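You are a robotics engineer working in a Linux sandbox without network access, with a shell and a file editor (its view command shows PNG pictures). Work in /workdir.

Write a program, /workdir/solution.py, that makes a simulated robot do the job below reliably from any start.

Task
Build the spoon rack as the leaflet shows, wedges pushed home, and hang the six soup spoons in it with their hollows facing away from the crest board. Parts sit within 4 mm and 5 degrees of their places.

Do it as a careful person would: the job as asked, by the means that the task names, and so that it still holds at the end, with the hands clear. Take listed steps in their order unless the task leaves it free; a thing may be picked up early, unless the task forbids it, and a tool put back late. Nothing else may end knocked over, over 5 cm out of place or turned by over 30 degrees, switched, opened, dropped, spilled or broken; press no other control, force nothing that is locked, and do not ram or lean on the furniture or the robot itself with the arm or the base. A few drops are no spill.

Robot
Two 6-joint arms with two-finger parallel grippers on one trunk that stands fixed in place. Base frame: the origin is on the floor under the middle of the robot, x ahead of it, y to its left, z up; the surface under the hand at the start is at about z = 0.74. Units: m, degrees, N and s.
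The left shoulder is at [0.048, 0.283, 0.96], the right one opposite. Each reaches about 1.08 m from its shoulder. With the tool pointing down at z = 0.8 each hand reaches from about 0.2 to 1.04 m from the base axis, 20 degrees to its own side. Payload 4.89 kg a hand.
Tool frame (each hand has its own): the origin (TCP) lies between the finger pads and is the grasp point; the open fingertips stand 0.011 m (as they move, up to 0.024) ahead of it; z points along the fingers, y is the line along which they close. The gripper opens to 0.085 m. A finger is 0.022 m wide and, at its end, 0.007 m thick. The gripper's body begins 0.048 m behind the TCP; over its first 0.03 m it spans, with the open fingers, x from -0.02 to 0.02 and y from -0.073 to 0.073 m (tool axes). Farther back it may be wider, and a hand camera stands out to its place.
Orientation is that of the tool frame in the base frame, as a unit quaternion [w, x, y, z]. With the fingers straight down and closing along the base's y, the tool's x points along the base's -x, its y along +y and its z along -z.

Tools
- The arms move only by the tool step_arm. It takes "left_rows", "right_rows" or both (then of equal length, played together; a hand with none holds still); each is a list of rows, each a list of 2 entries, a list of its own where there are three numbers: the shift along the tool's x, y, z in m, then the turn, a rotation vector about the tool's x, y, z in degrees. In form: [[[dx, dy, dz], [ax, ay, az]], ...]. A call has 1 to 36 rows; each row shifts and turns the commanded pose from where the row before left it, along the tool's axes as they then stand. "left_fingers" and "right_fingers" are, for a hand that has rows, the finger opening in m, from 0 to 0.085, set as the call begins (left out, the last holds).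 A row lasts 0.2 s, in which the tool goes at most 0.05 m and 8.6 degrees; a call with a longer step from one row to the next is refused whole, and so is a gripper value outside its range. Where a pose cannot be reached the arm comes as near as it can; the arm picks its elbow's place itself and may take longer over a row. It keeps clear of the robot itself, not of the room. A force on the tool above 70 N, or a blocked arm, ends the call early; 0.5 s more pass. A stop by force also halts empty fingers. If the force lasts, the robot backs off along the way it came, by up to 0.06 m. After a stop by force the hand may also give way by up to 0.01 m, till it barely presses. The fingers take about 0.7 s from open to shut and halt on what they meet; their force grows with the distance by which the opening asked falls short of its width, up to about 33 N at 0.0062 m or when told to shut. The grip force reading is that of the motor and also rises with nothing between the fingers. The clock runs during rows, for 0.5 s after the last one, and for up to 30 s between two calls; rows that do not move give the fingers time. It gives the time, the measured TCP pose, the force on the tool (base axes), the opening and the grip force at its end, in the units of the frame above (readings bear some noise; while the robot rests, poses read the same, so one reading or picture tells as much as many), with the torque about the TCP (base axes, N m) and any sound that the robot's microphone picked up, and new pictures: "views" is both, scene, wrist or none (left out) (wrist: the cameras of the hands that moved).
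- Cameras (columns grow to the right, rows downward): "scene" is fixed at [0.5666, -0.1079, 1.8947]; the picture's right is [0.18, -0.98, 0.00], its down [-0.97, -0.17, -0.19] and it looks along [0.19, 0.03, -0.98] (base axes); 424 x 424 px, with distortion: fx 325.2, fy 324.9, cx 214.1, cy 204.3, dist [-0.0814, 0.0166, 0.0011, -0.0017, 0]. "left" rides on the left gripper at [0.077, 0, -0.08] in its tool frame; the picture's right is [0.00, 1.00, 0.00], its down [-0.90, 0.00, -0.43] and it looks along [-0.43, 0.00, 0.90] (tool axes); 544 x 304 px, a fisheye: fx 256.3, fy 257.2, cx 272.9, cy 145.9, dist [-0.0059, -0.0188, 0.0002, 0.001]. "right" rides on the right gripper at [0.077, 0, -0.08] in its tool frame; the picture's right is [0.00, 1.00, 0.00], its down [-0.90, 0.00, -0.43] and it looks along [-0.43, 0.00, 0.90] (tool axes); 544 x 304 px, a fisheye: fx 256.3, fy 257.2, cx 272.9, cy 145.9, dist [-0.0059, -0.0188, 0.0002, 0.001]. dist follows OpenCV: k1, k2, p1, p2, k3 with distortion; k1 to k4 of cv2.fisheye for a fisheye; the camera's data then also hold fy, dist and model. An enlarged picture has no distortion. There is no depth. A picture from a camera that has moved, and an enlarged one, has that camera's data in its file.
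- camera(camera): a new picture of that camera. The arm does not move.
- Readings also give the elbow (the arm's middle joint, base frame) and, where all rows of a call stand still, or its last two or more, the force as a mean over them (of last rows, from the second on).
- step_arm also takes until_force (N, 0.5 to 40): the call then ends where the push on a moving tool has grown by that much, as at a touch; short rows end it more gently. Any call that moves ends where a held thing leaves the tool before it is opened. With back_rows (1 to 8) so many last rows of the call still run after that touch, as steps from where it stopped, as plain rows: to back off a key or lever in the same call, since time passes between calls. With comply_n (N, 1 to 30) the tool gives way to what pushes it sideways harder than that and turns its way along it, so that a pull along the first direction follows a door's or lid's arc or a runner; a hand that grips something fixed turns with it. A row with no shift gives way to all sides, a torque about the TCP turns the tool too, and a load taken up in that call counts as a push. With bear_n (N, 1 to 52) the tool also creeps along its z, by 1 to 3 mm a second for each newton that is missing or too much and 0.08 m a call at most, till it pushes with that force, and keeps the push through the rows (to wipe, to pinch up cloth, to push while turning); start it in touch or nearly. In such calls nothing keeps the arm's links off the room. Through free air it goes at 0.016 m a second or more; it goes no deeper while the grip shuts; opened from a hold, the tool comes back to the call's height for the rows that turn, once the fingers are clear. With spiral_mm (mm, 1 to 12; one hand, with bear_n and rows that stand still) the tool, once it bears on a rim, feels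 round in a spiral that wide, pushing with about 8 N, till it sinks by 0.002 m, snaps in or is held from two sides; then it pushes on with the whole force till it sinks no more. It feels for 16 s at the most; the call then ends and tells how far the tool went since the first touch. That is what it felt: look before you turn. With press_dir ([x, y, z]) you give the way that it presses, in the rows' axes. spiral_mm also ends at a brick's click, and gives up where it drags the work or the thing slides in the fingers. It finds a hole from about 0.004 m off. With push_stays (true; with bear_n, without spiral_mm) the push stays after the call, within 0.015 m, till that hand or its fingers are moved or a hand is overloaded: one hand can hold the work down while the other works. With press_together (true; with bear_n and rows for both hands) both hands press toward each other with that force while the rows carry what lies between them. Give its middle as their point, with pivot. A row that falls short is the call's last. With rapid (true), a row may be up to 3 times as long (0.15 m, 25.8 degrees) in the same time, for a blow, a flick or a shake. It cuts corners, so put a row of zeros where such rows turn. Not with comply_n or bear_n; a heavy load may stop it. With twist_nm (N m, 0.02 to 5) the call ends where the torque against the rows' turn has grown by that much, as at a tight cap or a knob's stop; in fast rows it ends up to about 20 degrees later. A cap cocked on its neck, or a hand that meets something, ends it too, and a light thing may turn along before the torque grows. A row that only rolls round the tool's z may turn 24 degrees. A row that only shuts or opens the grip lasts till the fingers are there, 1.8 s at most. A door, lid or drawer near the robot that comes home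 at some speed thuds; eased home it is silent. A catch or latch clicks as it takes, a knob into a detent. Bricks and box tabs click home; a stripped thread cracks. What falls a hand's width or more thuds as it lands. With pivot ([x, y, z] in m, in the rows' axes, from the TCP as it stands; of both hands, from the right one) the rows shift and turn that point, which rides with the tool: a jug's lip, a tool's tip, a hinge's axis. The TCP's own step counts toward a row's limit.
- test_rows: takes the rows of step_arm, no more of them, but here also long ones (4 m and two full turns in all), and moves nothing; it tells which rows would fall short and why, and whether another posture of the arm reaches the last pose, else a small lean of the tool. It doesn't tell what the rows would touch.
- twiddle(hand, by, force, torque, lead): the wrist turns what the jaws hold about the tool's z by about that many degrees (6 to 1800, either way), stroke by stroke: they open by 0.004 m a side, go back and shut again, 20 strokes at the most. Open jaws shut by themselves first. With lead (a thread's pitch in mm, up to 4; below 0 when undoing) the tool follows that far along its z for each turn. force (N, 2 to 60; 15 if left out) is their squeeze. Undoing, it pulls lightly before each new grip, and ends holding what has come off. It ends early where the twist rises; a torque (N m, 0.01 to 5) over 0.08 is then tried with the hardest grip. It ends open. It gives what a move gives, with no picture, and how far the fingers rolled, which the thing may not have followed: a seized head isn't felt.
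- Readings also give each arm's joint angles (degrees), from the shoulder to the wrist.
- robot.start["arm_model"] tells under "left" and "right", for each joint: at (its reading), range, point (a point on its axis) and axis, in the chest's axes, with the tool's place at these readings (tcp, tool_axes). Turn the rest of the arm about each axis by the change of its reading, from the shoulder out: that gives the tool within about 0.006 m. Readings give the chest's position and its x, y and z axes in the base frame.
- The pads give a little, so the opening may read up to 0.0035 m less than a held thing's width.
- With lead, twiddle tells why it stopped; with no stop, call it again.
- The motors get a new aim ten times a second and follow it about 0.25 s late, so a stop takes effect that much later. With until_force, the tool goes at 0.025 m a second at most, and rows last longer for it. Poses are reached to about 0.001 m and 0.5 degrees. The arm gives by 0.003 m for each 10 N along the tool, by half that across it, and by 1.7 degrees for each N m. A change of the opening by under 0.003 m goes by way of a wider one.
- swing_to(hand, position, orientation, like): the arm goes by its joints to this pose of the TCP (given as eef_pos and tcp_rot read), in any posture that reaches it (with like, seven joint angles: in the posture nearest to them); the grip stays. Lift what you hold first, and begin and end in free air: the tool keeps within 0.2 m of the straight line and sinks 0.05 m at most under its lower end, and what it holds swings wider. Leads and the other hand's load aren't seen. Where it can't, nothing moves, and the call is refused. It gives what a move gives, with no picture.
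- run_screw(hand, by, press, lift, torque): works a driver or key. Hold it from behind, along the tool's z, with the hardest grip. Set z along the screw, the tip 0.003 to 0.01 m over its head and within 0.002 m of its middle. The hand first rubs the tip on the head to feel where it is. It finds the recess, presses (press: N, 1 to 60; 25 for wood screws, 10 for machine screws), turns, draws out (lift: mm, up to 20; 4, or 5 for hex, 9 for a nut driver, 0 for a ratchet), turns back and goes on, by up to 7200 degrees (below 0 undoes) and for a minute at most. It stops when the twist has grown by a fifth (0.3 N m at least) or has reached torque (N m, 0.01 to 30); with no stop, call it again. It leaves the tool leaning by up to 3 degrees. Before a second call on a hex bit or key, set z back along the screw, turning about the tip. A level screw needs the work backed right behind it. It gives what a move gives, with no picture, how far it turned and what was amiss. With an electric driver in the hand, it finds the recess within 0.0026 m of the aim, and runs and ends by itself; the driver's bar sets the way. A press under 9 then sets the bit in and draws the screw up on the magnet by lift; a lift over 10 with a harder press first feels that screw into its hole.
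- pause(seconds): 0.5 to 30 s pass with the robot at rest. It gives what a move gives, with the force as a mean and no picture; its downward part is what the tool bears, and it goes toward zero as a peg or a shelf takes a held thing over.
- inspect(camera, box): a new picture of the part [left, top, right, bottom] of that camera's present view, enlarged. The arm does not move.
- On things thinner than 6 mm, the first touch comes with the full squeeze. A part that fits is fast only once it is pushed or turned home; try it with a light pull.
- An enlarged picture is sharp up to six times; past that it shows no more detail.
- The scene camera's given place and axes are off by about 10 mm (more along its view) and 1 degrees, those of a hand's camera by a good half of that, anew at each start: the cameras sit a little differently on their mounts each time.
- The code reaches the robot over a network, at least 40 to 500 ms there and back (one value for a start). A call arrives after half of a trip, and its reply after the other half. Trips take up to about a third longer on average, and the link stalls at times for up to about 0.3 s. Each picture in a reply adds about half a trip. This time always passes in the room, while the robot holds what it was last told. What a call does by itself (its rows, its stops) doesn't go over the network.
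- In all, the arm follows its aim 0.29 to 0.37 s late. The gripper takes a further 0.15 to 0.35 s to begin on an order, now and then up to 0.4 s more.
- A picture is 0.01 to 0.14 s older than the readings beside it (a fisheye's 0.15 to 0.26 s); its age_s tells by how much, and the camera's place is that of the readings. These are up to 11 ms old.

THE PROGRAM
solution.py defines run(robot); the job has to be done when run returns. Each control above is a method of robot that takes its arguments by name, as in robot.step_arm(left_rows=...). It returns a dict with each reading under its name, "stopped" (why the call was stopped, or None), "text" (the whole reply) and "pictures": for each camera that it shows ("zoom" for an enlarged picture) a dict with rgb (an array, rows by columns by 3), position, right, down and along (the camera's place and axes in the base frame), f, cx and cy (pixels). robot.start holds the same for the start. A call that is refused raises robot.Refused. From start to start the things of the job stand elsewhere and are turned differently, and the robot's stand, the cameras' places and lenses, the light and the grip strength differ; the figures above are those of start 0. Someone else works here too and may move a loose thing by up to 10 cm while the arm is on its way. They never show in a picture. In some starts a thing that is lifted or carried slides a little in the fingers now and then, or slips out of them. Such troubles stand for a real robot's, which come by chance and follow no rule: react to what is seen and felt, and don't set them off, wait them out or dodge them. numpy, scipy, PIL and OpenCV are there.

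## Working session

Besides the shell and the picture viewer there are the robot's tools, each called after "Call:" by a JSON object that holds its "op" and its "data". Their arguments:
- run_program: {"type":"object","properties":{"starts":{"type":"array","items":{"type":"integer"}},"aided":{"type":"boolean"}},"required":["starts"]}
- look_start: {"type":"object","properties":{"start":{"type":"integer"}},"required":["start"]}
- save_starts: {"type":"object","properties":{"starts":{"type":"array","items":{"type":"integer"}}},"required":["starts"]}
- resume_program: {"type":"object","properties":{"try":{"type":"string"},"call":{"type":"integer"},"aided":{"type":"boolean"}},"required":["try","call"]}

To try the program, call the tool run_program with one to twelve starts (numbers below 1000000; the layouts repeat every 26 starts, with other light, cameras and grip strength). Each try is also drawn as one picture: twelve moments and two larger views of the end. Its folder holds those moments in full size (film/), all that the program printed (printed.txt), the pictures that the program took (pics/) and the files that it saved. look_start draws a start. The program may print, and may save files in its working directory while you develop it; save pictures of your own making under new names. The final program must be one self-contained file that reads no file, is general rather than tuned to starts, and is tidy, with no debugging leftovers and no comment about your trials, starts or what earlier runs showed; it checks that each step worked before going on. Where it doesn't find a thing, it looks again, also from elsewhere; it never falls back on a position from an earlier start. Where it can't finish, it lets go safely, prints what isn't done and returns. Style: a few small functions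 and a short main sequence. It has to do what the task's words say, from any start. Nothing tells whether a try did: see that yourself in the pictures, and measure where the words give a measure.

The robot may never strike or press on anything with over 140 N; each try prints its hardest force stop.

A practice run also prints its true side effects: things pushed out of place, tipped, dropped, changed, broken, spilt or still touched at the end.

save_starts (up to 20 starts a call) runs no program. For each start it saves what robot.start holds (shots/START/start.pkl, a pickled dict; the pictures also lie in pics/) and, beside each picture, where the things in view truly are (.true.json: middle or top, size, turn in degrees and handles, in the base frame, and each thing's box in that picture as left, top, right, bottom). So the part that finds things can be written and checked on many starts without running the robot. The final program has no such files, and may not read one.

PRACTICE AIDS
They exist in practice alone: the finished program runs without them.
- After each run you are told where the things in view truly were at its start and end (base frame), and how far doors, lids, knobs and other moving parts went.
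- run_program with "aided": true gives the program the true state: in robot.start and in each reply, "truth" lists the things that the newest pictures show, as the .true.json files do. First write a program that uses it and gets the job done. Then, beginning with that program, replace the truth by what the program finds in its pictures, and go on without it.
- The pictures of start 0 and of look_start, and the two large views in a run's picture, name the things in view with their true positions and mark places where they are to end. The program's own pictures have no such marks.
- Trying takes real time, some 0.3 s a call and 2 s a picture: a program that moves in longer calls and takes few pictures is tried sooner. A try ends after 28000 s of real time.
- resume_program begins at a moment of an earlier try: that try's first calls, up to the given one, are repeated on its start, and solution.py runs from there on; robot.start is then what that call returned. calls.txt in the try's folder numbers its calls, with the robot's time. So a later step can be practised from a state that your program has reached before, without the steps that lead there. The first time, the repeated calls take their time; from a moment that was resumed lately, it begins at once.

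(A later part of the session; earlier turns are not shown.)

```bash
cd /workdir; cat src/10_geometry.py src/20_shapes.py src/30_vision.py
```

```text
"""Builds the spoon rack and hangs the six spoons in it.

Lengths are in mm and angles in degrees; a pose is a 4 x 4 matrix. The rack's frame lies in the middle of
the foot's top, with x along the foot, y towards the crest board and z up.
"""
import functools
import itertools

import cv2
import numpy as np
from numpy.linalg import inv, norm
from scipy import ndimage, optimize, spatial
from scipy.sparse import csgraph
from scipy.spatial.transform import Rotation

X, Y, Z = np.eye(3)
BENCH = 740


class Trouble(Exception):
    """A step did not work."""


# ---------------------------------------------------------------- poses

def pose(x=0, y=0, z=0, rx=0, ry=0, rz=0):
    """The pose with this origin and rotation vector."""
    result = np.eye(4)
    result[:3, :3] = Rotation.from_rotvec([rx, ry, rz], degrees=True).as_matrix()
    result[:3, 3] = x, y, z
    return result


def frame(origin, y, z):
    """The pose with this origin and z axis whose y axis is nearest to y."""
    z = unit(z)
    x = unit(np.cross(y, z))
    result = np.eye(4)
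    result[:3] = np.column_stack([x, np.cross(z, x), z, origin])
    return result


def numbers(transform):
    """The six numbers that pose() makes this transform from."""
    return np.r_[transform[:3, 3], Rotation.from_matrix(transform[:3, :3]).as_rotvec(degrees=True)]


def unit(vector):
    return vector / np.maximum(norm(vector, axis=-1, keepdims=True), 1e-9)


def heading(angle):
    return np.array([np.cos(np.radians(angle)), np.sin(np.radians(angle)), 0])


def carry(transform, points):
    return np.asarray(points) @ transform[:3, :3].T + transform[:3, 3]


def shifted(transform, shift):
    result = transform.copy()
    result[..., :3, 3] += shift
    return result


def apart(first, second):
    """Distance and angle between two poses."""
    step = numbers(inv(first) @ second)
    return norm(step[:3]), norm(step[3:])


def remoteness(first, second, weight=1):
    """How far poses lie apart, with a degree counted as 2 mm and their distance by this weight."""
    return norm((first - second)[..., :3, :] * (81, 81, 81, weight), axis=(-2, -1))


def between(first, second, step, turn=7.5):
    """Poses along the straight way from first to second, the first left out."""
    whole = numbers(inv(first) @ second)
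    count = int(max(norm(whole[:3]) / step, norm(whole[3:]) / turn) + 1 - 1e-6) or 1
    return [first @ pose(*whole * (i + 1) / count) for i in range(count)]


def passing(points, target):
    """For each two points, how near the straight way between them comes to the target."""
    products = (points - target) @ (points - target).T
    squares = np.diag(products)[:, None]
    towards, length = squares - products, squares + squares.T - 2 * products + 1e-6
    share = np.clip(towards / length, 0, 1)
    return np.sqrt(np.maximum(squares - 2 * share * towards + share ** 2 * length, 0))


def levelled(transform):
    """The pose rolled about its x axis till its y axis is level."""
    across = np.cross(Z, transform[:3, 0])
    return frame(transform[:3, 3], across, np.cross(transform[:3, 0], across))


def roll(transform):
    """The angle by which the pose is rolled about its x axis."""
    return numbers(inv(levelled(transform)) @ transform)[3]


def flat(transform, height):
    """The pose laid level at this height over the bench."""
    return pose(*transform[:2, 3], BENCH + height, rz=yaw(transform))


def yaw(transform):
    return np.degrees(np.arctan2(transform[1, 0], transform[0, 0]))


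# ---------------------------------------------------------------- the parts

class Field:
    """Signed distance to a region of a plane that is given as a raster."""

    def __init__(self, inside, corner, cell):
        self.corner, self.cell = np.asarray(corner, float), cell
        outer, inner = (cv2.distanceTransform(m.astype(np.uint8), cv2.DIST_L2, 0) for m in (~inside, inside))
        self.values = np.float16(np.minimum(np.where(inside, 0.5 - inner, outer - 0.5) * cell, 2000))

    def __call__(self, points):
        x, y = ((points[..., axis] - self.corner[axis]) / self.cell for axis in (0, 1))
        row, column = (np.clip(index, 0, size - 1) for index, size in zip((y, x), self.values.shape))
        return self.values[np.int32(row + 0.5), np.int32(column + 0.5)] + np.hypot(x - column, y - row) * self.cell


def extruded(flat, across):
    """Distance to a solid, from the distances to its outline and to its faces."""
    return np.hypot(np.maximum(flat, 0), np.maximum(across, 0)) + np.minimum(np.maximum(flat, across), 0)


BOWL_SECTION = np.array([(1, 6), (0, 5), (4, -1), (10.5, -6)])
HANDLE_SECTION = np.array([(2, 3), (0, 0.8), (0.4, -4), (2.2, -6)])


class Shape:
    """A board cut to outlines (counterclockwise) with holes; plane places the outlines in the part's frame.

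    A spoon has a bowl of some radius, and a rounded section.
    """

    def __init__(self, name, material, outlines, thick, holes=(), plane=pose(), bowl=0, two_ended=False):
        self.name, self.material, self.thick, self.plane, self.bowl = name, material, thick, plane, bowl
        self.turns = [pose(), pose(rz=180)] if two_ended else [pose()]
        outlines = np.array(outlines, float)
        loops = [*outlines] + [np.array(hole, float)[::-1] for hole in holes]
        self.low, self.high = np.r_[outlines.min((0, 1)), -thick / 2], np.r_[outlines.max((0, 1)), thick / 2]
        self.centre, self.radius = carry(plane, (self.low + self.high) / 2), norm(self.high - self.low) / 2
        corner = self.low[:2] - 40
        inside = np.zeros(np.rint((self.high[:2] + 40 - corner) * 4).astype(int)[::-1], np.uint8)
        cv2.fillPoly(inside, [np.rint((loop - corner) * 64).astype(np.int32) for loop in loops], 1, shift=4)
        self.field = Field(inside > 0, corner, 0.25)
        edges = np.array([edge for loop in loops for edge in self.edges(loop)]) @ plane[:3, :3].T
        self.points, self.tangents, self.faces = edges[:, 0] + plane[:3, 3], edges[:, 1], edges[:, 2:]
        rim = np.array([np.r_[a + (b - a) * t, z] for loop in outlines for a, b in zip(loop, np.roll(loop, -1, 0))
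                        for t in np.arange(0, 1, 8 / max(norm(b - a), 1e-6)) for z in (-thick / 2, thick / 2)])
        self.balls = np.c_[carry(plane, rim), np.zeros(len(rim))]

    def section(self, x):
        """The corners of the section at the outline, from the top down: how far in each lies, and how high."""
        if not self.bowl:
            return np.array([(0, self.thick / 2), (0, -self.thick / 2)])
        share = np.interp(x / self.bowl, (0.5, 1.6), (0, 1))
        return (1 - share) * BOWL_SECTION + share * HANDLE_SECTION

    def edges(self, loop):
        """Samples of the edges of a loop: point, tangent and the normals of the two faces that meet there."""
        loop = np.c_[loop, np.zeros(len(loop))]
        for before, a, b in zip(np.roll(loop, 1, 0), loop, np.roll(loop, -1, 0)):
            along, last, count = unit(b - a), unit(a - before), int(norm(b - a) / 2.5 + (0.8 if self.bowl else -0.3))
            out = np.cross(along, Z)
            for point in a + np.outer(np.arange(count) + 0.5, b - a) / max(count, 1):
                corners = point + self.section(point[0]) @ [-out, Z]
                faces = [Z, *unit(np.cross(np.diff(corners, axis=0), along)), -Z]
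                yield from zip(corners, itertools.repeat(along), faces, faces[1:])
            if along @ last < 0.8 and not self.bowl:
                for t in np.linspace(-0.3, 0.3, max(3, int(self.thick / 8))):
                    yield a + Z * self.thick * t, Z, np.cross(last, Z), out


class Thing:
    """A shape at a pose.

    seat is its place in the rack once it is there, and origin the pose it was last taken from. awry tells that it has
    to be laid down and gripped anew before it can go in the rack, relays how often that was done.
    """

    def __init__(self, shape, where):
        self.shape, self.pose, self.origin, self.seat, self.awry, self.relays = shape, where, where, None, False, 0

    @property
    def centre(self):
        return carry(self.pose, self.shape.centre)

    def distance(self, points):
        local = carry(inv(self.pose @ self.shape.plane), points)
        return extruded(self.shape.field(local), abs(local[..., 2]) - self.shape.thick / 2)

    def hides(self, points, eye):
        """Which points lie behind this thing as seen from the eye."""
        sight, middle = points - eye, self.centre - eye
        hidden = (middle ** 2).sum(-1) - (sight * middle).sum(-1) ** 2 / (sight ** 2).sum(-1) < self.shape.radius ** 2
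        back = inv(self.pose @ self.shape.plane)
        start, ray = carry(back, points[hidden]), 1e-9 - sight[hidden] @ back[:3, :3].T
        bounds = np.stack([self.shape.low - start, self.shape.high - start]) / ray
        enter, leave = np.maximum(bounds.min(0).max(1), 0), np.minimum(bounds.max(0).min(1), 1)
        inside = (leave - enter) * norm(ray, axis=1) > 0.5
        steps = np.linspace(enter[inside], leave[inside], 24)[..., None]
        inside[inside] = self.shape.field(start[inside] + steps * ray[inside]).min(0) < -0.4
        hidden[hidden] = inside
        return hidden


def box(width, height, x=0, y=0, corner=0):
    """Outline of a rectangle with rounded corners."""
    arcs = [(q, a) for q in range(4) for a in ((0, 30, 60, 90) if corner else (45,))]
    return [np.sign(heading(90 * q + 45)[:2]) * (width / 2 - corner, height / 2 - corner)
            + corner * heading(90 * q + a)[:2] + (x, y) for q, a in arcs]


def mirrored(half):
    """Outline from its upper half, which runs from right to left."""
    return list(half) + [(x, -y) for x, y in half[::-1] if y]


def spoon_outline(radius, stem):
    """Outline with the bowl's middle at the origin and the handle along x."""
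    return [mirrored(stem + [tuple(heading(a)[:2] * (radius + 1.5 * (a > 90), radius)) for a in range(70, 180, 10)]
                     + [(-radius - 1.5, 0)])]


def tenon(y, z):
    return [(y + 13, z), (y + 13, z + 32.5), (y + 10.5, z + 35), (y - 10.5, z + 35), (y - 13, z + 32.5), (y - 13, z)]


SPAN, LOW_Y, HIGH_Y, CREST_Y = 100, -40, 14.5, 56
FOOT = Shape("foot", "oak", [box(250, 148, corner=7)], 22, [box(10.6, 80.8, x) for x in (-SPAN, SPAN)],
             pose(z=-11), two_ended=True)
SIDE = Shape("side", "oak",
             [[(-66, 0), (-40, 0), (-40, -18.5), (-38.5, -20), (38.5, -20), (40, -18.5), (40, 0), (70, 0), (70, 190),
               (62.5, 190), (60.5, 188), (60.5, 165), (51.5, 165), (51.5, 188), (49.5, 190), (42.3, 190), (42.3, 138),
               *tenon(HIGH_Y, 138), (-15.5, 138), (-15.5, 88), *tenon(LOW_Y, 88), (-66, 88)]],
             10, [box(12, 13.5, LOW_Y, 106.3), box(12, 13.5, HIGH_Y, 156.3)], frame((0, 0, 0), Z, X))
SHELF = Shape("shelf", "oak", [box(270, 44, corner=4)], 12,
              [box(11.5, 27.3, x) for x in (-SPAN, SPAN)] + [box(20.3, 14.1, x) for x in (-55, 0, 55)], two_ended=True)
WEDGE = Shape("wedge", "walnut", [mirrored([(24, 3.9), (-24, 7)])], 12)
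CREST = Shape("crest board", "oak",
              [[(-125, 0), (-108, 0), (-105.8, 2.5), (-105.8, 15), (-94.2, 15), (-94.2, 2.5), (-92, 0), (92, 0),
                (94.2, 2.5), (94.2, 15), (105.8, 15), (105.8, 2.5), (108, 0), (125, 0)]
               + [(x, 88 - 23 * (x / 125) ** 2) for x in np.linspace(125, -125, 21)]],
              8, plane=frame((0, 0, 0), Z, -Y), two_ended=True)
LONG_SPOON = Shape("long ash spoon", "ash",
                   spoon_outline(23, [(146.5, 0), (146, 5), (143.5, 7.3), (139, 8), (115, 7.5), (75, 6), (48, 4.9),
                                      (41, 5.2), (35, 6.8), (30, 9.8), (23, 14.8), (15, 19.3)]), 12, bowl=23)
SHORT_SPOON = Shape("short cherry spoon", "cherry",
                    spoon_outline(20.5, [(102.2, 0), (101.7, 4.6), (99.5, 6.8), (95, 7.4), (75, 6.9), (50, 5.4),
                                         (37, 4.7), (31, 5.3), (27, 7.3), (23, 10.5), (19, 14), (13, 17.5)]),
                    12, bowl=20.5)
STAND = Shape("stand", "oak", [box(220, 120)], 27, plane=pose(z=-13.5), two_ended=True)
RESTS = {Shape("spoon rest", "walnut", [box(210, gauge + 12)], 6, [box(186, gauge - 12)], two_ended=True):
         Shape("rest's rails", "walnut", [box(220, 14, 0, y) for y in (-gauge / 2, gauge / 2)], 14)
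         for gauge in (79, 109.5)}
LEAFLET = Shape("leaflet", "paper", [[(-7, 0), (230, 0), (155, 249)]], 425, plane=frame((0, 0, 0), Z, -Y))
LEAFLET_HEM = Shape("leaflet's hem", "paper", [box(14, 425)], 1, two_ended=True)
FOOTPRINTS = {shape: Shape("footprint", "oak", [box(*size)], 1, two_ended=True)
              for shape, size in ((SIDE, (12, 130)), (CREST, (250, 10)))}
SPOONS = (LONG_SPOON, SHORT_SPOON)
SMALL = (WEDGE, *SPOONS)
# For a part that may come to lie overturned, seen from its usual pose on the bench: the pose it then has, and one in
# which to let it go so that it falls into the usual one.
OVERTURNED = {WEDGE: (pose(z=-0.55, rx=90) @ pose(rz=-3.7), pose(z=7, rx=25)),
              **dict.fromkeys(SPOONS, (pose(z=0.5, rx=180) @ pose(ry=-1.7), pose(x=-10, z=17, ry=-58)))}
GROUPS = {STAND: [(STAND, pose()), (SIDE, pose()), (SIDE, pose(x=80)), (CREST, pose(x=-80, z=-20, rz=90))],
          LEAFLET_HEM: [(LEAFLET, pose())], **{base: [(base, pose()), (RESTS[base], pose(z=4))] for base in RESTS},
          FOOTPRINTS[SIDE]: [(SIDE, pose(z=19.5))], FOOTPRINTS[CREST]: [(CREST, pose(z=-0.5))]}


def attitudes(shape, where, height=0):
    """The poses in which a part can lie at this place and heading, on a level surface so high over the bench."""
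    usual = flat(where, height + shape.thick / 2)
    return [usual] + [usual @ lying for lying in OVERTURNED.get(shape, ())[:1]]


def laid(shape, where, height=0):
    """The nearest of those poses."""
    return min(attitudes(shape, where, height), key=lambda attitude: remoteness(attitude, where))
# ---------------------------------------------------------------- pictures

MOUNT = frame((77, 0, -80), (-0.903, 0, -0.43), (-0.43, 0, 0.903))
UNCALIBRATED = (9, 9, 6, 1, 1, 2)
# Logarithms of red/green, blue/green and brightness, less those of the bench top: the mean and the spread.
COLOURS = {"oak": ((0.42, -0.29, 0.1), (0.09, 0.15, 0.7)), "walnut": ((0.32, -0.01, -0.4), (0.11, 0.1, 0.5)),
           "ash": ((0.27, -0.12, 0.5), (0.08, 0.12, 0.37)), "cherry": ((0.57, -0.34, 0.1), (0.09, 0.12, 0.5)),
           "paper": ((0.17, 0.11, 0.6), (0.08, 0.08, 0.3)), "bench": ((0, 0, -0.2), (0.08, 0.09, 0.9))}


def log_colours(rgb):
    logs = np.log(cv2.GaussianBlur(rgb.astype(np.float32), (0, 0), 0.6) + 4)
    return np.stack([logs[..., 0] - logs[..., 1], logs[..., 2] - logs[..., 1], logs[..., 1]], -1)


def bench_colour(colours):
    """The median colour of the green pixels and their share."""
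    red, blue, light = np.moveaxis(colours, -1, 0)
    green = (light > 3.6) & (blue < 0.03) & (red + blue < -0.15) & (red < -0.08)
    return (np.median(colours[green], 0) if green.any() else np.array([-0.15, -0.11, 4.7])), green.mean()


class Lens:
    """What is known of a camera: the colour it gives the bench, and its error of place, turn and scale (%)."""

    def __init__(self, picture):
        self.bench, self.error, self.calibrated = bench_colour(log_colours(picture["rgb"]))[0], np.zeros(7), False


class View:
    """A picture and the place it was taken from; a hand camera's view knows its tool pose and fingers."""

    def __init__(self, picture, lens, tcp=None, fingers=np.zeros((0, 4))):
        self.picture, self.lens = picture, lens
        self.nominal = frame(np.array(picture["position"]) * 1000, picture["down"], np.array(picture["along"]))
        self.tool = self.nominal @ inv(MOUNT)
        if tcp is not None:
            self.tool[:3, 3] = tcp
            self.nominal = self.tool @ MOUNT
        self.fingers = np.c_[carry(self.tool, fingers[:, :3]), fingers[:, 3]]
        colours = log_colours(picture["rgb"])
        own, share = bench_colour(colours)
        self.colours = (colours - np.r_[lens.bench[:2], (own if share > 0.03 else lens.bench)[2]]).astype(np.float32)
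        self.levels = (picture["rgb"].astype(np.float32) / 255) ** 1.4 * 300
        self.usable = cv2.blur(picture["rgb"].max(-1), (5, 5)) > 6
        self.usable = cv2.erode(self.usable.astype(np.float32), np.ones((7, 7)), borderValue=0)
        for (column, row), ball in zip(self.pixels(self.fingers[:, :3]), self.fingers):
            radius = picture["f"] * (ball[3] + 1.5) / norm(ball[:3] - self.eye)
            if abs(column) + abs(row) < 5000:
                cv2.circle(self.usable, (int(column), int(row)), int(radius), 0, -1)

    @property
    def eye(self):
        return carry(self.nominal, self.lens.error[:3])

    def pixels(self, points, error=None):
        error, picture = self.lens.error if error is None else error, self.picture
        local = carry(inv(self.nominal @ pose(*error[:6])), points)
        flat = local[..., :2] / np.maximum(local[..., 2:], 1e-3)
        radius = norm(flat, axis=-1, keepdims=True) + 1e-9
        if picture.get("model") == "fisheye":
            angle = np.arctan(radius)
            flat = flat / radius * angle * np.polyval(np.r_[picture["dist"][::-1], 1], angle ** 2)
        elif "dist" in picture:
            k1, k2, p1, p2 = picture["dist"][:4]
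            skew = 2 * flat * (flat @ [p2, p1])[..., None] + radius ** 2 * [p2, p1]
            flat = flat * (1 + k1 * radius ** 2 + k2 * radius ** 4) + skew
        focal = np.array([picture["f"], picture.get("fy", picture["f"])]) * (1 + error[6] / 100)
        return np.clip(flat * focal + (picture["cx"], picture["cy"]), -1e4, 1e4)

    def likeness(self, material):
        """For each pixel, from 0 to 1, how like this material it looks; where red is clipped, it may be redder."""
        mean, spread = np.float32(COLOURS[material])
        off = (self.colours - mean) / spread
        clipped = (self.picture["rgb"][..., 0] > 247) & (self.picture["rgb"][..., 2] < 215) & (off[..., 0] < 0)
        off[clipped, 0] /= 3
        return np.minimum(1.4 * np.exp(-0.5 * (off ** 2).sum(-1)), 1)


def sample(image, pixels):
    """The image at a two-dimensional array of pixel positions."""
    return cv2.remap(np.asarray(image, np.float32), pixels.astype(np.float32), None, cv2.INTER_LINEAR)


def lattice(low, high, cell, height):
    columns, rows = np.meshgrid(np.arange(low[0], high[0], cell), np.arange(low[1], high[1], cell))
    return np.stack([columns, rows, np.full(columns.shape, float(height))], -1)


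def plan_view(views, material, points, hiding=()):
    """The likeness to a material at these points, mostly from the nearest view, and the highest in any view.

    Both are -1 where no view shows the point.
    """
    total, weight = np.zeros((2,) + points.shape[:2])
    highest = weight - 1
    for view in views:
        pixels, far = view.pixels(points), norm(points - view.eye, axis=-1)
        shown = (sample(view.usable, pixels) > 0.9) & (far < 800)
        for thing in hiding:
            shown[shown] = ~thing.hides(points[shown], view.eye)
        trust, likeness = shown * (300 / far) ** 6, sample(view.likeness(material), pixels)
        total, weight = total + trust * likeness, weight + trust
        highest = np.maximum(highest, np.where(shown, likeness, -1))
    return np.where(weight > 0, total / np.maximum(weight, 1e-9), -1), highest


def matches(shape, image, cell):
    """Places in a plan view where the shape's outline fits, the best first: the score up to 1, x, y and angle."""
    half = int((shape.radius + 12) / cell)
    points = lattice((-half * cell,) * 2, ((half + 0.5) * cell,) * 2, cell, 0)
    middle, image = (shape.low + shape.high) / 2, np.pad(np.where(image < 0, 0.3, image), half)
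    best, angles = -1.0, 0.0
    for angle in np.arange(0, 360 / len(shape.turns), 7.5 if shape.radius < 40 else 4):
        away = shape.field(carry(pose(*middle, rz=-angle), points))
        inside, border = away < 0, (away > 1.5) & (away < 11)
        template = inside / inside.sum() - border / border.sum()
        score = cv2.matchTemplate(np.float32(image), np.float32(template), cv2.TM_CCORR)
        best, angles = np.maximum(score, best), np.where(score > best, angle, angles)
    peaks = np.argwhere((best == ndimage.maximum_filter(best, int(22 / cell))) & (best > 0.25))
    return sorted([(best[row, column], column * cell, row * cell, angles[row, column]) for row, column in peaks])[::-1]


class Edges:
    """The edges of some things that a view should show, and how the picture changes across each."""

    def __init__(self, view, things, others, reach):
        self.view, self.offsets = view, np.arange(-reach, reach + 0.1, 0.5)
        points, tangents = np.concatenate([self.facing(thing) for thing in things], 1)
        shown = sample(view.usable, view.pixels(points)[None])[0] > 0.9 if len(points) else np.zeros(0, bool)
        for other in others + [thing for thing in things if not thing.shape.bowl]:
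            shown[shown] = ~other.hides(points[shown], view.eye)
        self.points, self.pixels = points[shown], view.pixels(points[shown])
        along = view.pixels(self.points + tangents[shown]) - self.pixels
        self.normals = unit(along[:, ::-1] * (1, -1))
        self.weights = np.clip(norm(along, axis=1), 0.1, 1)
        self.slopes = np.zeros((0, len(self.offsets)))
        if shown.any():
            steps = np.arange(-reach - 0.5, reach + 0.6, 0.5)[:, None]
            across = self.pixels[:, None] + steps * self.normals[:, None]
            profile = sum(sample(view.levels, across + k * unit(along)[:, None]) for k in (-1.5, 0, 1.5)) / 3
            change = norm(profile[:, 2:] - profile[:, :-2], axis=2) * (sample(view.usable, across)[:, 1:-1] > 0.9)
            self.slopes = change / (12 + 0.06 * profile[:, 1:-1].mean(2))
            for a, b in spatial.cKDTree(self.pixels).query_pairs(2.5):
                if norm(self.points[a] - self.points[b]) > 6:
                    self.weights[[a, b]] = np.minimum(self.weights[[a, b]], 0.3)

    def facing(self, thing):
        shape = thing.shape
        towards = unit(carry(inv(thing.pose), self.view.eye) - shape.points)
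        first, second = np.einsum("nfk,nk->fn", shape.faces, towards)
        chosen = first * second < 0 if shape.bowl else np.maximum(first, second) > 0.03
        return carry(thing.pose, shape.points[chosen]), shape.tangents[chosen] @ thing.pose[:3, :3].T

    def nearest(self):
        """For each edge sample the offset of the picture's edge and how marked it is."""
        rows = np.arange(len(self.slopes))
        index = np.argmax((self.slopes * np.exp(-0.7 * (self.offsets / self.offsets[-1]) ** 2))[:, 1:-1], 1) + 1
        before, peak, after = (self.slopes[rows, index + k] for k in (-1, 0, 1))
        fine = np.clip(0.5 * (before - after) / np.minimum(before - 2 * peak + after, -1e-6), -1, 1)
        marked = np.clip((peak - 0.12) / 0.3, 0, 1) * (peak >= np.maximum(before, after))
        return self.offsets[index] + 0.5 * fine, marked


class Fit:
    """Moves things as one piece, about and along the axes of a pivot, till their edges lie on those in the views.

    Afterwards support is the share of the edges found, seen their length in samples, and motion what was done.
    """

    def __init__(self, things, views, spread, others=(), pivot=None):
        self.things, self.views, self.spread = things, views, np.array(spread, float)
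        self.others = [other for other in others if other not in things]
        self.pivot = things[0].pose @ pose(*things[0].shape.centre) if pivot is None else pivot
        self.start, self.state = [thing.pose for thing in things], np.zeros(6)
        self.motion, self.support, self.seen = np.eye(4), 0, 0
        edges, rates = self.observe(2)
        if len(rates) < 12:
            return
        reach = np.clip(np.percentile(norm(rates * self.spread, axis=1), 80) * 2.5, 4, 60)
        self.search(*self.observe(np.ceil(reach)))
        for reach in (5, 3, 2.5, 2.5):
            self.refine(*self.observe(reach), reach / 4)

    def moved(self, state):
        return self.pivot @ pose(*state) @ inv(self.pivot)

    def place(self, state):
        self.state, self.motion = state, self.moved(state)
        for thing, start in zip(self.things, self.start):
            thing.pose = self.motion @ start

    def observe(self, reach):
        """The edges in all views, and by how many pixels each moves across itself with each of the six numbers."""
        edges = [Edges(view, self.things, self.others, reach) for view in self.views]
        steps = [self.moved(self.state + 0.1 * axis) @ inv(self.motion) for axis in np.eye(6)]
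        rates = [np.stack([((e.view.pixels(carry(step, e.points)) - e.pixels) * e.normals).sum(1) * 10
                           for step in steps], 1) for e in edges]
        return edges, np.concatenate(rates)

    def search(self, edges, rates):
        """Draws poses ever closer round those whose edges match best."""
        slopes, weights = (np.concatenate([getattr(e, name) for e in edges]) for name in ("slopes", "weights"))
        every = slice(None, None, len(slopes) // 500 + 1)
        slopes, weights, rates = slopes[every], weights[every], rates[every] * self.spread
        marks = slopes / (slopes + 0.6)
        marks = np.pad(marks - marks.mean(1, keepdims=True), ((0, 0), (1, 1))) * weights[:, None]
        width, random = marks.shape[1], np.random.default_rng(0)
        draws = random.normal(size=(4000, 6)) * 1.2
        for blur in np.geomspace(max(width / 24, 2), 1.5, 6):
            blurred = ndimage.gaussian_filter1d(marks, blur, axis=1) * blur ** 0.5
            index = np.clip(np.rint(2 * draws @ rates.T + width // 2), 0, width - 1).astype(int)
            score = blurred[np.arange(len(marks)), index].sum(1) / weights.sum() - 0.004 * (draws ** 2).sum(1)
            best = draws[np.argsort(-score)[:40]]
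            pairs = best[random.integers(40, size=(3, 1500))]
            draws = np.r_[best, pairs[0] + 0.5 * (pairs[1] - pairs[2]) * random.random((1500, 1))]
        self.place(best[0] * self.spread)

    def refine(self, edges, rates, scale):
        offsets, marked = np.concatenate([e.nearest() for e in edges], 1)
        weights, step = np.concatenate([e.weights for e in edges]), np.zeros(6)
        rates, state = rates * self.spread, self.state / np.maximum(self.spread, 1e-9)
        for _ in range(5):
            trust = weights * marked / (1 + ((offsets - rates @ step) / scale) ** 2)
            step = np.linalg.solve(rates.T * trust @ rates + np.eye(6), rates.T @ (trust * offsets) - state)
        self.place(self.state + step * self.spread)
        self.seen = weights.sum()
        self.support = (weights * marked * (abs(offsets - rates @ step) < 1.3)).sum() / max(self.seen, 8)


def calibrate(views, foot):
    """Finds the errors of the hand cameras, and the foot's pose, from views of the foot from many sides."""
    sightings, foot.pose = [], flat(foot.pose, FOOT.thick)
    for view in views:
        alone = Thing(FOOT, foot.pose)
        if Fit([alone], [view], UNCALIBRATED).support > 0.45:
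            edges = Edges(view, [alone], [], 2.5)
            offsets, marked = edges.nearest()
            good = marked * edges.weights > 0.4
            found = edges.pixels + offsets[:, None] * edges.normals
            sightings.append((view, carry(inv(alone.pose), edges.points[good]), found[good], edges.normals[good]))
    lenses = list(dict.fromkeys(view.lens for view in views))

    def misses(state):
        where, errors = foot.pose @ pose(*state[:2], rz=state[2]), state[3:].reshape(-1, 7)
        pixels = [((view.pixels(carry(where, points), errors[lenses.index(view.lens)]) - found) * normals).sum(1)
                  for view, points, found, normals in sightings]
        return np.concatenate(pixels + [(errors / (5, 5, 5, 0.6, 0.6, 0.6, 0.15)).ravel()])

    start = np.concatenate([np.zeros(3)] + [lens.error for lens in lenses])
    result = optimize.least_squares(misses, start, loss="soft_l1", f_scale=0.5)
    foot.pose = foot.pose @ pose(*result.x[:2], rz=result.x[2])
    for lens, error in zip(lenses, result.x[3:].reshape(-1, 7)):
        lens.error, lens.calibrated = error, sum(view.lens is lens for view, *_ in sightings) >= 4
    return np.median(abs(result.fun))
```

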